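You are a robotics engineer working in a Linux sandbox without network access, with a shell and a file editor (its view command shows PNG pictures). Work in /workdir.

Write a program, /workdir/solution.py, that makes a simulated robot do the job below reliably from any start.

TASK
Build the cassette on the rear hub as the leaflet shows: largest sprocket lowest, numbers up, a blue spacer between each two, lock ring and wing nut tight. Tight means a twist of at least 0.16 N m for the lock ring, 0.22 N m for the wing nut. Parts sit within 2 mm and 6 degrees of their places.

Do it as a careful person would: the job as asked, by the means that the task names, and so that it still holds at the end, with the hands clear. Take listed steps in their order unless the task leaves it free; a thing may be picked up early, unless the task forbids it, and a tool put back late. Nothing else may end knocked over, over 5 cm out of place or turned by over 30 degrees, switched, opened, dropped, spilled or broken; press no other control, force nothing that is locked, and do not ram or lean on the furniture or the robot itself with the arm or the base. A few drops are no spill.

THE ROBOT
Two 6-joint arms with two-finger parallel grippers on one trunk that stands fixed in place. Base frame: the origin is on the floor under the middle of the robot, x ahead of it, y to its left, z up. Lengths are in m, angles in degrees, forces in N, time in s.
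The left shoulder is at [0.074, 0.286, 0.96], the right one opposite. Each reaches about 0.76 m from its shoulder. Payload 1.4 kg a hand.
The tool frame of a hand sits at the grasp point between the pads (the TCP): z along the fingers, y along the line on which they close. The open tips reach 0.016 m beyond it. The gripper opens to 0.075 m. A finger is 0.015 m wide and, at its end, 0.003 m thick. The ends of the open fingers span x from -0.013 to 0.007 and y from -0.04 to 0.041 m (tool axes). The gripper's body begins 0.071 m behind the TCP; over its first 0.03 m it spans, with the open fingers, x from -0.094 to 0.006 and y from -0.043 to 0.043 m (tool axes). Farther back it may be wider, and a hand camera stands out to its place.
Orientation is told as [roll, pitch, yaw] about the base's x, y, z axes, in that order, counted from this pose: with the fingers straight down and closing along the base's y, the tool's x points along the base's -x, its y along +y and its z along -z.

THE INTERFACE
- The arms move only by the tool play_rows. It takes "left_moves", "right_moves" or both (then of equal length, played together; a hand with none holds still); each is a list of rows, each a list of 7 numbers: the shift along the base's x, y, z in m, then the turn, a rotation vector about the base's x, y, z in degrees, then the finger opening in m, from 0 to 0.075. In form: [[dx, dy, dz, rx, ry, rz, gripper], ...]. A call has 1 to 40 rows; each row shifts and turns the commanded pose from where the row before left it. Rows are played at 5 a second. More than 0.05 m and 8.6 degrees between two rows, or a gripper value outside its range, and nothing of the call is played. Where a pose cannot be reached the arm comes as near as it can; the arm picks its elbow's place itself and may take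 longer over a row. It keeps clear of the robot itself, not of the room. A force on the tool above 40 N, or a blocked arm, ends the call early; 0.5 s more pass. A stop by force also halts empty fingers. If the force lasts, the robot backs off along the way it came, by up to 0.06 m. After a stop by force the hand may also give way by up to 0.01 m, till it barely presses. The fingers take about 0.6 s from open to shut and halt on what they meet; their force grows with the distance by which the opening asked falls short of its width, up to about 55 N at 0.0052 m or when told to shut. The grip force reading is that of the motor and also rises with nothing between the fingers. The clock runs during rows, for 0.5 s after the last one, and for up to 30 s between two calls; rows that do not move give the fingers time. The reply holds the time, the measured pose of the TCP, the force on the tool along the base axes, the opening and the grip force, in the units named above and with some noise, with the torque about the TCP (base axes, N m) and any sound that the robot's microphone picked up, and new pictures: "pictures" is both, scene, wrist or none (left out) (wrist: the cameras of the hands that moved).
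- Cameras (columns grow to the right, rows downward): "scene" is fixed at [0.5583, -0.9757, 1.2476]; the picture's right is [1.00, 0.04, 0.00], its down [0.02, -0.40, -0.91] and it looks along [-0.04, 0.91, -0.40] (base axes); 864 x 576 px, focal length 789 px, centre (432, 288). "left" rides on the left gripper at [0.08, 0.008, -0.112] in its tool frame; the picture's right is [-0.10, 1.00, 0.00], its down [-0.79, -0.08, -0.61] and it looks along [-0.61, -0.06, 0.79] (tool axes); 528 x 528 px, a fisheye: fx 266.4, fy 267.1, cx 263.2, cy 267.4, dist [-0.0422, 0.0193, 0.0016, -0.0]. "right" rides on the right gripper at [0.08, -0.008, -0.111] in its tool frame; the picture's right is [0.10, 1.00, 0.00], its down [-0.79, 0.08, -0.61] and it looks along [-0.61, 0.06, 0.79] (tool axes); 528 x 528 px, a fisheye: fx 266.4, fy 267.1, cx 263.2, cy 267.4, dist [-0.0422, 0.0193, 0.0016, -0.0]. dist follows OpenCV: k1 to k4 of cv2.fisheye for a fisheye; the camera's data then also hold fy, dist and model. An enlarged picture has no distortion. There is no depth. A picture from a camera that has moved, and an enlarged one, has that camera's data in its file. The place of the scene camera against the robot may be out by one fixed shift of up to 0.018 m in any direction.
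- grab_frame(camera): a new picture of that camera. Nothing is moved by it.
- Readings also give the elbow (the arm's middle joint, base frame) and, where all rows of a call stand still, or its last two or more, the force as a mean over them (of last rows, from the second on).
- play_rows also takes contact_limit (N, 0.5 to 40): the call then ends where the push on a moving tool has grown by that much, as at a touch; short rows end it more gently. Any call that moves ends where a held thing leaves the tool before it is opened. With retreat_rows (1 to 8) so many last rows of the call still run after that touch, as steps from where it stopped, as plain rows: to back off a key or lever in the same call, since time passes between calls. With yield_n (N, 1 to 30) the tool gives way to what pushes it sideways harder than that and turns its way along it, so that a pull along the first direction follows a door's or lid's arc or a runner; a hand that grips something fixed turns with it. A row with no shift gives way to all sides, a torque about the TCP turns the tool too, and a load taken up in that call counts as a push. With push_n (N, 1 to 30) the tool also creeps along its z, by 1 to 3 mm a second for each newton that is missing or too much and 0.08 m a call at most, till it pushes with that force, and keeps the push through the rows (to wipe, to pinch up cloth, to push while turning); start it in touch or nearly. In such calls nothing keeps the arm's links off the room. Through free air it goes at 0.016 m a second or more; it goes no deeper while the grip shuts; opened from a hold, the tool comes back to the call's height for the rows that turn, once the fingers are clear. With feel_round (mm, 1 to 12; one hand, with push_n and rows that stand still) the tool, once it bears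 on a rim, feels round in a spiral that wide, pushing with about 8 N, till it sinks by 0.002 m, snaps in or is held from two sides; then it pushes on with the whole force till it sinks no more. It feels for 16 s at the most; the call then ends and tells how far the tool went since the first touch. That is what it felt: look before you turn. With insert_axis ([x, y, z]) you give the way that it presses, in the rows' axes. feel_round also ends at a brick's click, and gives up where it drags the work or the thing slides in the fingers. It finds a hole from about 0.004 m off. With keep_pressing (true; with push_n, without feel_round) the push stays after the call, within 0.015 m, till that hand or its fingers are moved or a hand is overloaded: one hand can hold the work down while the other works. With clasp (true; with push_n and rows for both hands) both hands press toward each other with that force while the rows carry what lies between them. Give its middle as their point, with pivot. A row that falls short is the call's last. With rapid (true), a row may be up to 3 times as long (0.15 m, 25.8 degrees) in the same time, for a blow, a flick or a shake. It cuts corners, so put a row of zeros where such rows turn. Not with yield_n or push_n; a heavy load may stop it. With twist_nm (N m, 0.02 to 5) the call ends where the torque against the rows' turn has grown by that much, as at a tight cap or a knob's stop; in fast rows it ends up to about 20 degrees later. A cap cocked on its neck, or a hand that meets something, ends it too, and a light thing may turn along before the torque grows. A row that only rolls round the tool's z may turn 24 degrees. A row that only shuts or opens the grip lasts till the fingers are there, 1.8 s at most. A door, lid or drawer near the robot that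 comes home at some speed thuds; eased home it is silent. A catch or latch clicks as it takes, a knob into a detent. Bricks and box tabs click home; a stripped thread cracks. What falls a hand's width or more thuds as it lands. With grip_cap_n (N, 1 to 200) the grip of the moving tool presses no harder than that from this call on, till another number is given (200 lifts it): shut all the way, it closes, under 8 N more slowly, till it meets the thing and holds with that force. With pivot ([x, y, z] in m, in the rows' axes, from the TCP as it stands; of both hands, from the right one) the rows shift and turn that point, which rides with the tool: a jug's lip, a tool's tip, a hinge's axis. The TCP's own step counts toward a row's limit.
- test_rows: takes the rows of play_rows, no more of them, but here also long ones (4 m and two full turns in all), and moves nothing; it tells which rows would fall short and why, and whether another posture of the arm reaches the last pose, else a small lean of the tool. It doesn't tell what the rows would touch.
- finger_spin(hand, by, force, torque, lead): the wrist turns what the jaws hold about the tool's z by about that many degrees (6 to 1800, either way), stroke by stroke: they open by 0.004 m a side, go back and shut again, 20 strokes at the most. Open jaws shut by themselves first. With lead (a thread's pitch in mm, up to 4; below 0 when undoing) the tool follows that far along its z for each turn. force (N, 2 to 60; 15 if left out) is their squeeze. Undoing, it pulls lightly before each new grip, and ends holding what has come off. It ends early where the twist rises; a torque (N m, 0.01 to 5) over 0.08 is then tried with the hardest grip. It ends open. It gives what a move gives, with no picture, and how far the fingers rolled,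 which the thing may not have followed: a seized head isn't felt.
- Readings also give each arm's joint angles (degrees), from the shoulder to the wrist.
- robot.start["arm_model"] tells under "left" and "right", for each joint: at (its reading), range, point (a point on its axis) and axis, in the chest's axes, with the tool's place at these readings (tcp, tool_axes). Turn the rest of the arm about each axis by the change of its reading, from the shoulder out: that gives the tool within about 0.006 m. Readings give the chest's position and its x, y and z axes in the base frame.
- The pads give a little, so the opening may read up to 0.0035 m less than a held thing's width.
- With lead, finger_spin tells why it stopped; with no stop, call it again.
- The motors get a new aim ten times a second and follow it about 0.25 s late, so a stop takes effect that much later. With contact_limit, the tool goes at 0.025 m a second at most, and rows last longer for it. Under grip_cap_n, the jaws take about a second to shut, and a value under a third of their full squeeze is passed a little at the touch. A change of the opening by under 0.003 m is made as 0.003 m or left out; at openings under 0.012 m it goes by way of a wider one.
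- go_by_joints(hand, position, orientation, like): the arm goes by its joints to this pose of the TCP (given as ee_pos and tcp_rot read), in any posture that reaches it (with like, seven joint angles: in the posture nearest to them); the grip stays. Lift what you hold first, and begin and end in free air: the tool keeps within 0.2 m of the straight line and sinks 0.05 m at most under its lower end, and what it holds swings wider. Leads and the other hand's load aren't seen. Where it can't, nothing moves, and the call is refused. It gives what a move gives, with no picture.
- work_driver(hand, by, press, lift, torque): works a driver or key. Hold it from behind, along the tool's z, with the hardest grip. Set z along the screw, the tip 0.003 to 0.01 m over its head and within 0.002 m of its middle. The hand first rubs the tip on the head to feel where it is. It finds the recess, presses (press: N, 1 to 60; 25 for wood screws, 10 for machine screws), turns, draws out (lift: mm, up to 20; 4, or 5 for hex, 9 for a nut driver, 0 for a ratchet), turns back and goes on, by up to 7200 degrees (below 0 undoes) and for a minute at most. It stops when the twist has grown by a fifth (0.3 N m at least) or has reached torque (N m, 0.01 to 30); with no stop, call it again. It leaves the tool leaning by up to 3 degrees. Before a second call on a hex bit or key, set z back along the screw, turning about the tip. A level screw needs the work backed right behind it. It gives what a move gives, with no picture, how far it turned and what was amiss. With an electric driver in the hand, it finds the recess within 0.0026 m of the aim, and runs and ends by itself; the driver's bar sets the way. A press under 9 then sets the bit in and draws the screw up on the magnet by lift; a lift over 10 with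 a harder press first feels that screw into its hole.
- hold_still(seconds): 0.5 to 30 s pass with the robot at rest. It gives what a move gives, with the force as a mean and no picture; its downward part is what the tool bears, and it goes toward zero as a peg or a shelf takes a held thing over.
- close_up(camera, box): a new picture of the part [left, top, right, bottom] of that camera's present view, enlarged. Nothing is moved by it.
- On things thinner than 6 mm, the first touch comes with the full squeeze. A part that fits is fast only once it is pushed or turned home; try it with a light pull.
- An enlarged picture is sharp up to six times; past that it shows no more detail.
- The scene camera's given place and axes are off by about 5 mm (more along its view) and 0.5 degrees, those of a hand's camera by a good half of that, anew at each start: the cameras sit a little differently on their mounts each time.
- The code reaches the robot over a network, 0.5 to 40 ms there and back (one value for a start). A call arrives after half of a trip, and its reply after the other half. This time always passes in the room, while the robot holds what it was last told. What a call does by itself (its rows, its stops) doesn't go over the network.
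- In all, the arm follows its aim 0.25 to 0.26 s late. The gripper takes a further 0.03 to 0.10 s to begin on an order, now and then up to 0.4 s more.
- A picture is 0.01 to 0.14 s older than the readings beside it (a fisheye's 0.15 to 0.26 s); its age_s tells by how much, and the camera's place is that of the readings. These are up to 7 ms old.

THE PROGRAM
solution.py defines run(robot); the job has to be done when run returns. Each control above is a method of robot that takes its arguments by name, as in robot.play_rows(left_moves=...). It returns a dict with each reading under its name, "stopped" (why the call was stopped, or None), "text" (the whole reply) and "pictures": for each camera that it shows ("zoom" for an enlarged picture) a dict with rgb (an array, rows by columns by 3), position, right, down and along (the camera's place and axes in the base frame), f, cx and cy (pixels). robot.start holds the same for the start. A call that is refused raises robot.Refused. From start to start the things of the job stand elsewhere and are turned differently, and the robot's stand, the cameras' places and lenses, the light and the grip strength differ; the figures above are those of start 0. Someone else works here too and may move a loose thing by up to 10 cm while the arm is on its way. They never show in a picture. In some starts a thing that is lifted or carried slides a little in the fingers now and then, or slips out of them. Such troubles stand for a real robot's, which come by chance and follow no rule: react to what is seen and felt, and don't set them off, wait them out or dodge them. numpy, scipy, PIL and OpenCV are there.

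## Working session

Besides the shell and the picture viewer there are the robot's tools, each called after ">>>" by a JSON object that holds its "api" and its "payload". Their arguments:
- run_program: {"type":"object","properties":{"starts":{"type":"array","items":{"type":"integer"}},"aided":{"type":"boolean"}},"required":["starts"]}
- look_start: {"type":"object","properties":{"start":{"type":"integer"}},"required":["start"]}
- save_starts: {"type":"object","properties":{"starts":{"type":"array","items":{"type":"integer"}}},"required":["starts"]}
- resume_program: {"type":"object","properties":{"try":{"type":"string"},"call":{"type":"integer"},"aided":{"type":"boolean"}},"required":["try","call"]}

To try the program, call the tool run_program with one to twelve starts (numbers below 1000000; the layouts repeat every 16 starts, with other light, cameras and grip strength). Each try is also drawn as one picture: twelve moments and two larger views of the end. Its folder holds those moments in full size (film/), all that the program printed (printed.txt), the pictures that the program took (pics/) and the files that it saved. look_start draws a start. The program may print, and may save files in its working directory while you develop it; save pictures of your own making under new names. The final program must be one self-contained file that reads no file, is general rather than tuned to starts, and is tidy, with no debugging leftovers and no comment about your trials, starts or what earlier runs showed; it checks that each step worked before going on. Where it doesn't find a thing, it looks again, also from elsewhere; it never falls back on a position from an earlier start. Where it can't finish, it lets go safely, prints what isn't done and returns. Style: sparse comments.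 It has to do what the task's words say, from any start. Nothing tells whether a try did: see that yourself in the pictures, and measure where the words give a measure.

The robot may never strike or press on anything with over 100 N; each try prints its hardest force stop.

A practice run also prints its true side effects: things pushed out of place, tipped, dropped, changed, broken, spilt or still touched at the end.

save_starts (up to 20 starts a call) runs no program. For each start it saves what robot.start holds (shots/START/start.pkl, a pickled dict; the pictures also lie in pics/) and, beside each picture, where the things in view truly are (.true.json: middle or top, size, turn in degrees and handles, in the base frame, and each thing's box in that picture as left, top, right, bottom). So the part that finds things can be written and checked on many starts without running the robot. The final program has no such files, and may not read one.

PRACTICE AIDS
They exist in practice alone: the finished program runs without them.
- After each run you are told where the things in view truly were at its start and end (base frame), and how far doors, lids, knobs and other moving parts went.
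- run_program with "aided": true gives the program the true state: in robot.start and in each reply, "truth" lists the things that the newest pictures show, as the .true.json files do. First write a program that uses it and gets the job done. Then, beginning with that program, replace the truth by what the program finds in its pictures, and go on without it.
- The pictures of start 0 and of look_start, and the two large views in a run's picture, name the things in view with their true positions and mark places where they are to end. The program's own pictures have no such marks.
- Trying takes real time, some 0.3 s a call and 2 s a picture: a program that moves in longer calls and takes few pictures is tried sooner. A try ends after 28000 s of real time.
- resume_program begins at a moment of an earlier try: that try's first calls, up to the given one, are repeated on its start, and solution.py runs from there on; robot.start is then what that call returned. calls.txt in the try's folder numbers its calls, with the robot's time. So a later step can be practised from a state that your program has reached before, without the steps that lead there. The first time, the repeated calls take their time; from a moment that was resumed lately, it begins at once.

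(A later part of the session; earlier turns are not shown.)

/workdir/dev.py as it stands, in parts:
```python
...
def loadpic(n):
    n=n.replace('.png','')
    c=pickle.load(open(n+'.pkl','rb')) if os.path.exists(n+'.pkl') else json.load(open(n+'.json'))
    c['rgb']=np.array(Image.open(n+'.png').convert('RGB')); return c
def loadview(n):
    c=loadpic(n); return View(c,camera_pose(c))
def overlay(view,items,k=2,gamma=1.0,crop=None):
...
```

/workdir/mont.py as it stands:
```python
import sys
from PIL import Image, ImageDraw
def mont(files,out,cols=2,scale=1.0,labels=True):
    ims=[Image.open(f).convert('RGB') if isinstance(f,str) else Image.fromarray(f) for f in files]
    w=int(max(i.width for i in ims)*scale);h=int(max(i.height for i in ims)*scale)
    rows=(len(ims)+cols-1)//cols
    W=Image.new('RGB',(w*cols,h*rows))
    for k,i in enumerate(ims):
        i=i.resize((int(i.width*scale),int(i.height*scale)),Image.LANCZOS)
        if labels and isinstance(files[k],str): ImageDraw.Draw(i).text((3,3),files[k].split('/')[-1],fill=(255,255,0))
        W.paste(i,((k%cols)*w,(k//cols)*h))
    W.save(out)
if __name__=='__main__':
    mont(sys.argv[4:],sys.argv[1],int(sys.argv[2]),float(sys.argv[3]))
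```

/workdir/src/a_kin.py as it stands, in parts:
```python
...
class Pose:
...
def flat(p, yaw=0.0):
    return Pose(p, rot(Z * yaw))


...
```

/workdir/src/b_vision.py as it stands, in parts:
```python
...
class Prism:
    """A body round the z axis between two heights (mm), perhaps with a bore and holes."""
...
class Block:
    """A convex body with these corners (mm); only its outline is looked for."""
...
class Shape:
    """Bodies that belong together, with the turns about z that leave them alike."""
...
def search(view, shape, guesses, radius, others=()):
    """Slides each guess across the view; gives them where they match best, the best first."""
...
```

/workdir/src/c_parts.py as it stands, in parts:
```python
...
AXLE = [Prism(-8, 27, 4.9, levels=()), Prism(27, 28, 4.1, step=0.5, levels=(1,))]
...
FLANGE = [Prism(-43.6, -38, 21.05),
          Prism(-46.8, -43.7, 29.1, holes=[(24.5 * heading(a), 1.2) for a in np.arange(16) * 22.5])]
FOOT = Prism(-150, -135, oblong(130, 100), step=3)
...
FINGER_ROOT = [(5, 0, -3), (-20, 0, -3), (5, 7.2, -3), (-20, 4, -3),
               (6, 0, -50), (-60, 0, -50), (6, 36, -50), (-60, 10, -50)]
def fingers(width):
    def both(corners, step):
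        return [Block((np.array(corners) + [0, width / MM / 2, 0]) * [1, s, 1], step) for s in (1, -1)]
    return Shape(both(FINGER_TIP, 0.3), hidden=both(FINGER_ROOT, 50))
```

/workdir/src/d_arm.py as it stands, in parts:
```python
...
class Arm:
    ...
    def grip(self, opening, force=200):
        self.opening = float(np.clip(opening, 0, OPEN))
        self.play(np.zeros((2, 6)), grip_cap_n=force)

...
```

View /workdir/pics/m1.png

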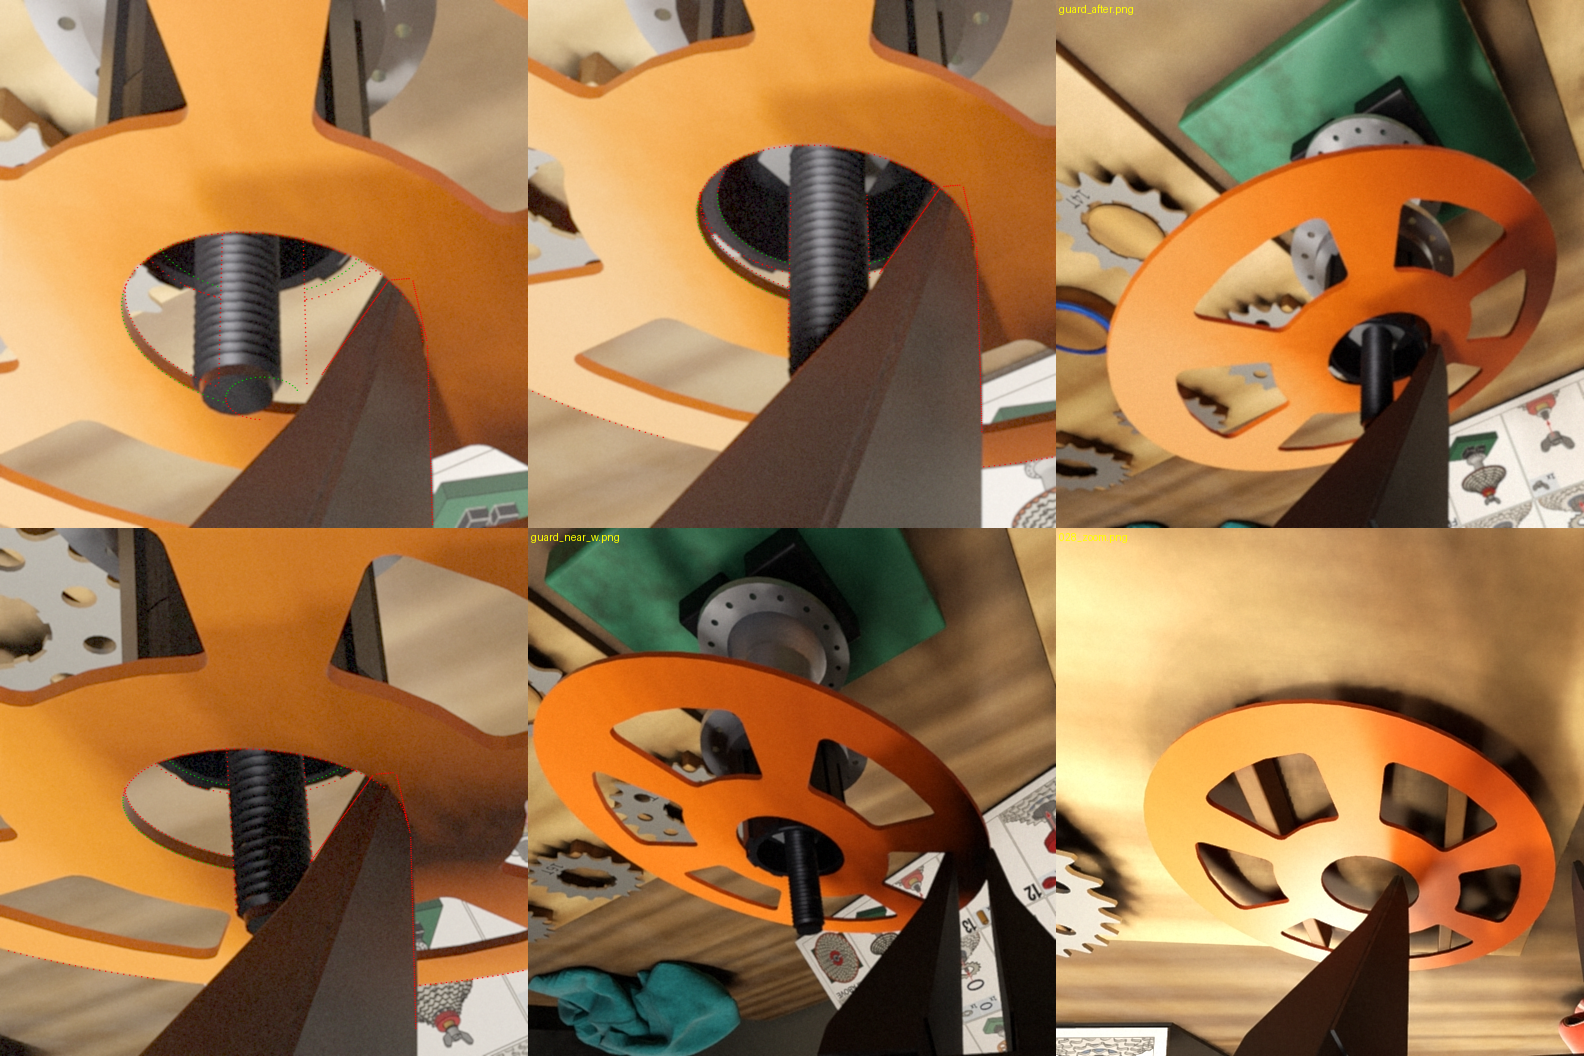

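```bash
cd /workdir
cat > t10.py <<'EOF'
from dev import *
ims=[]
for f in ('013_start4/guard_end','011_start9/guard_end'):
    v=loadview('runs/'+f); c=loadpic('runs/'+f.replace('_end','_hooked')); H=Pose(*c['hub'])
    if f[:3]=='011': H=flat([.48155,.10413,.88974],-89.2)
    sh=Shape([*AXLE,*FLANGE,Prism(-104,-101,29.1),FOOT]); g=search(v,Shape([*AXLE,*FLANGE]),[H],.008)[0]
    ims.append(overlay(v,[(sh,g)],2,.7))
c=loadpic('runs/013_start4/guard_above'); T=Pose(*c['tool']); v=loadview('runs/013_start4/guard_above_w'); sh=fingers(c['w'])
sh=Shape([Block((np.array(FINGER_ROOT)+[0,c['w']*500,0])*[1,s,1]) for s in (1,-1)])
ims.append(overlay(v,[(sh,T)],2,.6))
mont(ims,'pics/m1.png',3,.5)
EOF
python3 t10.py
```

```text
(no output)
```

View /workdir/pics/m1.png

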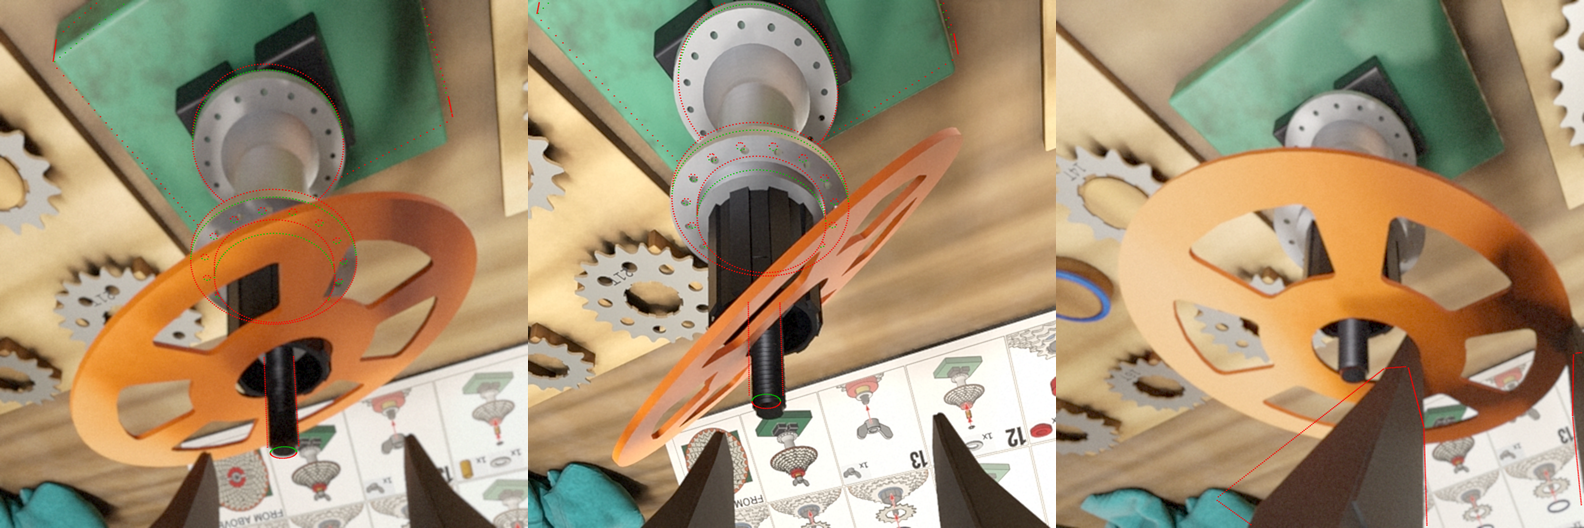

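```bash
cd /workdir && ls && cat mk.sh && wc -l src/*.py devhead.py exp/*.py
```

```text
cal0.py
cal1.py
dev.py
devhead.py
exp
geo0.py
kin.py
lib0.py
mk.sh
mont.py
pics
runs
shots
solution.py
src
start0
t1.py
t10.py
t2.py
t3.py
t4.py
t5.py
t6.py
t7.py
t8.py
t9.py
vis0.py
#!/bin/sh
# mk.sh exp.py : build an experiment solution
cd /workdir; cat src/[a-x]_*.py devhead.py "$1" > solution.py; python3 -c "import ast;ast.parse(open('solution.py').read())"
  145 src/a_kin.py
  284 src/b_vision.py
   43 src/c_parts.py
  121 src/d_arm.py
   30 devhead.py
   31 exp/e1.py
   12 exp/e2.py
   35 exp/e3.py
   77 exp/e4.py
   20 exp/e5.py
  798 total
```

```bash
cd /workdir && cat src/a_kin.py src/b_vision.py
```

```text
"""Builds the cassette on the rear hub. Lengths are in metres, angles in degrees."""
import itertools

import cv2
import numpy as np
from scipy.spatial import ConvexHull

MM = 0.001
X, Y, Z = np.eye(3)
HANDS = ("left", "right")
OTHER = {"left": "right", "right": "left"}
SIDE = {"left": 1.0, "right": -1.0}


class Failed(Exception):
    """A step did not work."""


# ---------------------------------------------------------------- geometry

def norm(v):
    return float(np.linalg.norm(v))


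def unit(v):
    return v / (np.linalg.norm(v, axis=-1, keepdims=True) + 1e-12)


def sin(a):
    return np.sin(np.radians(a))


def cos(a):
    return np.cos(np.radians(a))


def atan(y, x):
    return np.degrees(np.arctan2(y, x))


def wrap(a, period=360.0):
    return (a + period / 2) % period - period / 2


def heading(a):
    return np.stack([cos(a), sin(a), 0.0 * np.asarray(a)], -1)


def azimuth(v):
    return atan(v[1], v[0])


def rot(v):
    return cv2.Rodrigues(np.radians(np.asarray(v, float)))[0]


def rotvec(m):
    v = np.array([m[2, 1] - m[1, 2], m[0, 2] - m[2, 0], m[1, 0] - m[0, 1]]) / 2
    angle = atan(norm(v), (np.trace(m) - 1) / 2)
    return unit(v) * angle if angle < 170 else np.degrees(cv2.Rodrigues(m)[0].ravel())


def swing(a, b):
    """The shortest turn that brings direction a to direction b."""
    c = np.cross(a, b)
    return rot(unit(c) * atan(norm(c), a @ b))


class Pose:
    def __init__(self, p=(0.0, 0.0, 0.0), R=None):
        self.p = np.array(p, float)
        self.R = np.eye(3) if R is None else np.array(R, float)

    def __matmul__(self, other):
        if isinstance(other, Pose):
            return Pose(self.p + self.R @ other.p, self.R @ other.R)
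        return np.asarray(other) @ self.R.T + self.p

    @property
    def inv(self):
        return Pose(-self.R.T @ self.p, self.R.T)

    @property
    def yaw(self):
        return azimuth(swing(self.R[:, 2], Z) @ self.R[:, 0])

    @property
    def tilt(self):
        return atan(norm(self.R[:2, 2]), self.R[2, 2])

    def shifted(self, d):
        return Pose(self.p + d, self.R)

    def turned(self, v, about=None):
        m = rot(v)
        about = self.p if about is None else about
        return Pose(about + m @ (self.p - about), m @ self.R)


def flat(p, yaw=0.0):
    return Pose(p, rot(Z * yaw))


DOWN = np.diag([-1.0, 1.0, -1.0])


def attitude(bearing, lean, roll=0.0):
    """Tool axes: fingers leaning forward from straight down, toward a bearing."""
    return rot(Z * bearing) @ rot(-Y * lean) @ DOWN @ rot(Z * roll)


# ---------------------------------------------------------------- the arm's joints

UPPER, FORE, FORE_RISE, LINK, SHOULDER_OUT = 0.264, 0.2523, 13.76, 0.074, 0.02
WRIST = np.array([-0.044, 0.0, -0.1663])
LOW = np.array([-140.0, -88, 14, -88, -80, -118])
HIGH = np.array([140.0, 118, 175, 88, 80, 118])


def forward(base, q):
    """TCP pose, and the shoulder, elbow and two wrist points."""
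    out, fore, pitch = heading(q[0]), FORE_RISE + 90 - q[1] - q[2], q[1] + q[2] + q[3] - 90
    shoulder = base + SHOULDER_OUT * out
    elbow = shoulder + UPPER * (sin(q[1]) * out + cos(q[1]) * Z)
    bend = elbow + FORE * (cos(fore) * out + sin(fore) * Z)
    wrist = bend + LINK * (cos(pitch) * out - sin(pitch) * Z)
    R = attitude(q[0], 90 - pitch) @ rot(-X * q[4]) @ rot(Z * q[5])
    return Pose(wrist - R @ WRIST, R), np.array([shoulder, elbow, bend, wrist])


def inverse(base, pose):
    """Joint angles for a TCP pose, and how many degrees they have to spare."""
    w = pose @ WRIST - base
    bearing = azimuth(w)
    out, along = heading(bearing), pose.R[:, 2]
    pitch = atan(-along[2], along @ out)
    r = norm(w[:2]) - SHOULDER_OUT - LINK * cos(pitch)
    h = w[2] + LINK * sin(pitch)
    c = (r * r + h * h - UPPER ** 2 - FORE ** 2) / (2 * UPPER * FORE)
    knee = np.degrees(np.arccos(np.clip(c, -1, 1)))
    lift = atan(r, h) - atan(FORE * sin(knee), UPPER + FORE * cos(knee))
    m = attitude(bearing, 90 - pitch).T @ pose.R
    q = np.array([bearing, lift, knee + FORE_RISE, pitch - lift - knee - FORE_RISE + 90,
                  atan(m[1, 2], m[2, 2]), atan(-m[0, 1], m[0, 0])])
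    return q, min((q - LOW).min(), (HIGH - q).min(), (knee - 20) / 2 - 200 * max(0, c - 1))


# ---------------------------------------------------------------- pictures

class View:
    """A picture and the pose of its camera."""

    def __init__(self, picture, pose):
        self.rgb, self.pose = picture["rgb"], pose
        self.focal = np.array([picture["f"], picture.get("fy", picture["f"])])
        self.centre = np.array([picture["cx"], picture["cy"]])
        self.dist = picture["dist"] if picture.get("model") == "fisheye" else None

    def project(self, points):
        d = self.pose.inv @ points
        if self.dist is None:
            scale = 1 / np.maximum(d[..., 2], MM)
        else:
            r = np.hypot(d[..., 0], d[..., 1]) + 1e-12
            t = np.arctan2(r, d[..., 2])
            scale = t * np.polyval([*self.dist[::-1], 1], t * t) / r
        return d[..., :2] * scale[..., None] * self.focal + self.centre

    def shows(self, px, margin=2):
        size = np.array(self.rgb.shape[1::-1])
        return ((px > margin) & (px < size - 1 - margin)).all(-1)

    def pixel_size(self, point):
        across = unit(np.cross(point - self.pose.p, self.pose.R[:, 1]))
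        return MM / norm(self.project(point + MM * across) - self.project(point))


def camera_pose(picture):
    axes = np.array([picture["right"], picture["down"], picture["along"]], float).T
    u, _, vt = np.linalg.svd(axes)
    return Pose(picture["position"], u @ vt)


def sample(image, px):
    px = px.astype(np.float32)
    return cv2.remap(image, px[..., 0], px[..., 1], cv2.INTER_LINEAR, borderMode=cv2.BORDER_REPLICATE)


# ---------------------------------------------------------------- shapes

ANGLES = np.arange(0, 360, 0.25)


class Outline:
    """A closed curve, given by its radius (mm) at each of ANGLES."""

    def __init__(self, radius, step=1.0):
        self.radius = (radius + 0 * ANGLES) * MM
        curve = heading(ANGLES) * self.radius[:, None]
        curve = np.vstack([curve, curve[:1]])
        run = np.r_[0, np.linalg.norm(np.diff(curve, axis=0), axis=1).cumsum()]
        at = np.linspace(0, run[-1], int(run[-1] / (step * MM)), endpoint=False)
        before, self.points, after = (
            np.stack([np.interp(at + d, run, c, period=run[-1]) for c in curve.T], -1)
            for d in (-0.4 * MM, 0, 0.4 * MM))
        self.out = unit(np.cross(after - before, Z))
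        smooth = np.linalg.norm(after - before, axis=1) > 0.75 * MM
        self.points, self.out = self.points[smooth], self.out[smooth]

    def beyond(self, points):
        """How far the points lie outside, radially."""
        k = np.rint(atan(points[..., 1], points[..., 0]) * 4).astype(int) % len(ANGLES)
        return np.hypot(points[..., 0], points[..., 1]) - self.radius[k]


class Prism:
    """A body round the z axis between two heights (mm), perhaps with a bore and holes."""

    def __init__(self, low, high, rim, bore=None, holes=(), step=1.0, levels=(0, 1)):
        self.low, self.high, self.levels = low * MM, high * MM, levels
        self.rim = Outline(rim, step)
        self.bore = None if bore is None else Outline(bore, min(step, 0.7))
        self.radius = self.rim.radius.max()
        self.holes = [(np.array(at) * MM, Outline(r, step)) for at, r in holes]

    def hides(self, points, eye):
        ray = eye - points
        rise = np.where(abs(ray[:, 2]) < 1e-9, 1e-9, ray[:, 2])
        t = np.sort([(self.low + 0.1 * MM - points[:, 2]) / rise, (self.high - 0.1 * MM - points[:, 2]) / rise], 0)
        run = (ray[:, :2] ** 2).sum(1) + 1e-12
        middle, half = -(points[:, :2] * ray[:, :2]).sum(1) / run, self.radius / np.sqrt(run)
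        first = np.maximum.reduce([t[0], middle - half, 0 * run])
        last = np.minimum.reduce([t[1], middle + half, 1 + 0 * run])
        way = points + np.linspace(first, last, 13)[..., None] * ray
        solid = self.rim.beyond(way) < -0.1 * MM
        if self.bore is not None:
            solid &= self.bore.beyond(way) > 0.1 * MM
        for at, hole in self.holes:
            solid &= hole.beyond(way - at) > 0.1 * MM
        return solid.any(0) & (first < last)

    def edges(self, eye):
        """Edge points, their directions, and the way out of the body where it ends there."""
        curves = [(self.rim.points, self.rim.out)] + [(at + h.points, -h.out) for at, h in self.holes]
        if self.bore is not None:
            curves.append((self.bore.points, -self.bore.out))
        points, out = (np.vstack(c) for c in zip(*curves))
        along, facing = np.cross(Z, out), ((eye - points) * out).sum(1) > 0
        found = [np.zeros((0, 9))]
        for level in self.levels:
            z, up = (self.low, self.high)[level], 2 * level - 1
            face = (eye[2] - z) * up > 0
            keep = facing | face
            way = np.where((facing != face)[:, None], unit(out + up * Z), 0)
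            found.append(np.hstack([points + z * Z, along, way])[keep])
        if self.high - self.low > 4 * MM:
            rim = heading(ANGLES) * self.rim.radius[:, None]
            side = wrap(atan(eye[1] - rim[:, 1], eye[0] - rim[:, 0]) - azimuth(eye))
            heights = np.arange(self.low + MM, self.high - 0.9 * MM, 0.7 * MM)[:, None]
            for k in (side.argmin(), side.argmax()):
                found.append(np.r_[rim[k], Z, unit(rim[k])] + heights * np.r_[Z, np.zeros(6)])
        return np.vstack(found)


class Block:
    """A convex body with these corners (mm); only its outline is looked for."""

    def __init__(self, corners, step=0.5):
        hull = ConvexHull(np.array(corners) * MM)
        self.planes, rows, faces = hull.equations, [], []
        for face, neighbours in enumerate(hull.neighbors):
            for k, other in enumerate(neighbours):
                a, b = hull.points[np.delete(hull.simplices[face], k)]
                pair = self.planes[[face, other], :3]
                if other > face and pair[0] @ pair[1] < 0.9999:
                    for t in np.arange(0.4 * MM, norm(b - a) - 0.3 * MM, step * MM):
                        rows.append(np.r_[a + t * unit(b - a), unit(b - a), unit(pair.sum(0))])
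                        faces.append((face, other))
        self.rows, self.faces = np.array(rows), np.array(faces)
        self.radius = np.hypot(*hull.points[:, :2].T).max()

    def hides(self, points, eye):
        here = points @ self.planes[:, :3].T + self.planes[:, 3] + 0.1 * MM
        rate = (eye - points) @ self.planes[:, :3].T + 1e-12
        t = -here / rate
        return np.where(rate < 0, t, 0).max(1).clip(0) < np.where(rate > 0, t, 1).min(1).clip(None, 1)

    def edges(self, eye):
        front = (self.planes @ np.r_[eye, 1] > 0)[self.faces]
        return self.rows[front[:, 0] != front[:, 1]]


class Shape:
    """Bodies that belong together, with the turns about z that leave them alike."""

    def __init__(self, bodies, period=0.0, hidden=()):
        self.bodies, self.period, self.solids = bodies, period, [*bodies, *hidden]
        self.radius = max(body.radius for body in bodies)

    def hides(self, points, eye):
        return np.any([body.hides(points, eye) for body in self.solids], 0)

    def edges(self, view, pose, others=()):
        """What the view should show: points in the shape's frame, pixels, normals, which are outline."""
        eye = pose.inv @ view.pose.p
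        e = np.vstack([body.edges(eye) for body in self.bodies])
        e = e[view.shows(view.project(pose @ e[:, :3]))]
        e = e[~self.hides(e[:, :3], eye)]
        for shape, at in others:
            e = e[~shape.hides(at.inv @ pose @ e[:, :3], at.inv @ view.pose.p)]
        px = view.project(pose @ e[:, :3])
        along, out = (view.project(pose @ (e[:, :3] + 0.1 * MM * e[:, k:k + 3])) - px for k in (3, 6))
        normal = unit(along[:, ::-1] * [1, -1])
        side = (normal * out).sum(1)
        return e[:, :3], px, normal * np.where(side < 0, -1, 1)[:, None], abs(side) > 1e-9


# ---------------------------------------------------------------- fitting shapes to pictures

def grain(rgb, shrink):
    """Edge direction as a doubled angle, of length near 1 where there is a clear edge."""
    image = cv2.resize(np.sqrt(rgb.astype(np.float32)) * 16, None, fx=shrink, fy=shrink,
                       interpolation=cv2.INTER_AREA if shrink < 1 else cv2.INTER_CUBIC)
    gx, gy = (cv2.Sobel(image, -1, k, 1 - k) / 8 for k in (1, 0))
    field = np.dstack([(gx * gx - gy * gy).sum(2), (2 * gx * gy).sum(2)])
    return field / ((gx * gx + gy * gy).sum(2, keepdims=True) + 60)


def correlate(field, px, normal):
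    """How well the edges match the field for each shift; also the shift of element [0, 0]."""
    low = np.floor(px.min(0)).astype(int)
    at = np.rint(px - low).astype(int)
    template = np.zeros((*(at.max(0) + 1)[::-1], 2), np.float32)
    doubled = np.stack([normal[:, 0] ** 2 - normal[:, 1] ** 2, 2 * normal[:, 0] * normal[:, 1]], -1)
    np.add.at(template, (at[:, 1], at[:, 0]), doubled / len(px))
    return cv2.matchTemplate(field, template, cv2.TM_CCORR), -low


def search(view, shape, guesses, radius, others=()):
    """Slides each guess across the view; gives them where they match best, the best first."""
    size = view.pixel_size(guesses[0].p)
    shrink = min(1.0, size / (0.45 * MM))
    reach = int(radius / size * shrink) + 2
    field = cv2.GaussianBlur(grain(view.rgb, shrink), (0, 0), 0.8)
    field = np.pad(field, ((reach + 2, reach + 2),) * 2 + ((0, 0),))
    found = []
    for guess in guesses:
        _, px, normal, _ = shape.edges(view, guess, others)
        if len(px) < 20:
            continue
        px = (px + 0.5) * shrink - 0.5
        low, high = np.floor(px.min(0)).astype(int) + 2, np.rint(px.max(0)).astype(int) + 2 * reach + 3
        score, _ = correlate(field[low[1]:high[1], low[0]:high[0]], px, normal)
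        _, best, _, at = cv2.minMaxLoc(score)
        across = np.linalg.svd([guess.p - view.pose.p])[2][1:] * MM
        gain = view.project(guess.p + across) - view.project(guess.p)
        found.append((best, guess.shifted(np.linalg.solve(gain.T, (np.array(at) - reach) / shrink) @ across)))
    return [guess for _, guess in sorted(found, key=lambda f: -f[0])]


def edge_peaks(image, px, normal, span):
    """Along each normal: the offsets of the edges met, and their strength."""
    steps = np.arange(-span - 1, span + 1.1, 0.5)
    line = px[:, None] + steps[:, None] * normal[:, None]
    along = normal[:, None, ::-1] * [1, -1]
    across = sample(image, line + 0.5 * normal[:, None]) - sample(image, line - 0.5 * normal[:, None])
    slant = sample(image, line + 0.5 * along) - sample(image, line - 0.5 * along)
    s = np.linalg.norm(across, axis=2)
    before, here, after = s[:, :-2], s[:, 1:-1], s[:, 2:]
    peak = (here > before) & (here >= after) & (np.linalg.norm(slant, axis=2)[:, 1:-1] < 0.5 * here)
    offset = steps[1:-1] + 0.25 * (before - after) / np.minimum(before + after - 2 * here, -1e-6)
    return np.where(peak, offset, 0), np.where(peak, here ** 2 / (here ** 2 + 40), 0)


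class Fit:
    """The pose at which a shape's edges meet those in the views.

    loose: how far the guess may be out, in m along and in degrees about its own axes.
    score: the share of the edges that were found. doubt: the covariance of the position.
    """

    def __init__(self, views, shape, guess, loose, others=(), spans=(8, 5, 3, 2, 2), start=None):
        self.pose, self.score, self.doubt = start or guess, 0.0, np.eye(3)
        self.images = [cv2.GaussianBlur(v.rgb.astype(np.float32), (0, 0), 0.8) for v in views]
        self.guess, self.prior, self.swell = guess, np.diag(1 / np.r_[loose, 0.5] ** 2), 0.0
        for span in spans:
            edges = [shape.edges(view, self.pose, others) for view in views]
            if min(len(e[0]) for e in edges) < 12:
                self.score = 0.0
                return
            peaks = [edge_peaks(image, e[1], e[2], span) for image, e in zip(self.images, edges)]
            offset, strength = (np.vstack(p) for p in zip(*peaks))
            outline = np.hstack([e[3] for e in edges])
            for width in (0.6 * span, 0.45 * span, 0.35 * span):
                self.step(views, edges, offset, strength, outline, width)

    def step(self, views, edges, offset, strength, outline, width):
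        def shown(pose):
            return np.hstack([((v.project(pose @ p) - px) * n).sum(1) for v, (p, px, n, _) in zip(views, edges)])

        def moved(x):
            return self.pose @ Pose(x[:3], rot(x[3:6]))

        now, nudge = shown(self.pose), np.r_[[0.01 * MM] * 3, [0.02] * 3]
        slope = np.stack([(shown(moved(d)) - now) / d.sum() for d in np.diag(nudge)] + [outline], -1)
        miss = offset - (now + self.swell * outline)[:, None]
        weight = strength / (1 + (miss / width) ** 2) ** 2
        rows, best = np.arange(len(now)), weight.argmax(1)
        miss, weight = miss[rows, best], weight[rows, best] * np.where(outline, 1.0, 0.4)
        close = (abs(miss) < 1.0) * np.minimum(1, 3 * strength[rows, best])
        self.score = float(np.average(close, weights=np.where(outline, 1.0, 0.4)))
        off = self.guess.inv @ self.pose
        weighted = slope.T * weight / (2 * width ** 2)
        info = weighted @ slope + self.prior
        x = np.linalg.solve(info, weighted @ miss - self.prior @ np.r_[off.p, rotvec(off.R), self.swell])
        self.doubt = self.pose.R @ np.linalg.inv(info)[:3, :3] @ self.pose.R.T
        self.pose, self.swell, self.miss, self.weight = moved(x), self.swell + x[6], miss, weight


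def locate(views, shape, guess, radius, turns=(0,), tilt=1.0, others=(), tries=3):
    """The best fit within a radius of the guess, trying these turns about its axis."""
    ray = unit(guess.p - views[0].pose.p)
    pace = np.clip(1.2 * MM * norm(guess.p - views[0].pose.p) / shape.radius, 3 * MM, 8 * MM)
    depths = np.arange(-int(radius / pace), int(radius / pace) + 1) * pace
    guesses = [(guess @ flat(0 * Z, turn)).shifted(ray * depth) for depth in depths for turn in turns]
    loose = [radius] * 3 + [tilt, tilt, max(1.0, np.ptp(turns))]
    fits = [Fit(views, shape, guess, loose, others, start=start)
            for start in search(views[0], shape, guesses, radius, others)[:tries] or [guess]]
    return max(fits, key=lambda fit: fit.score)
```

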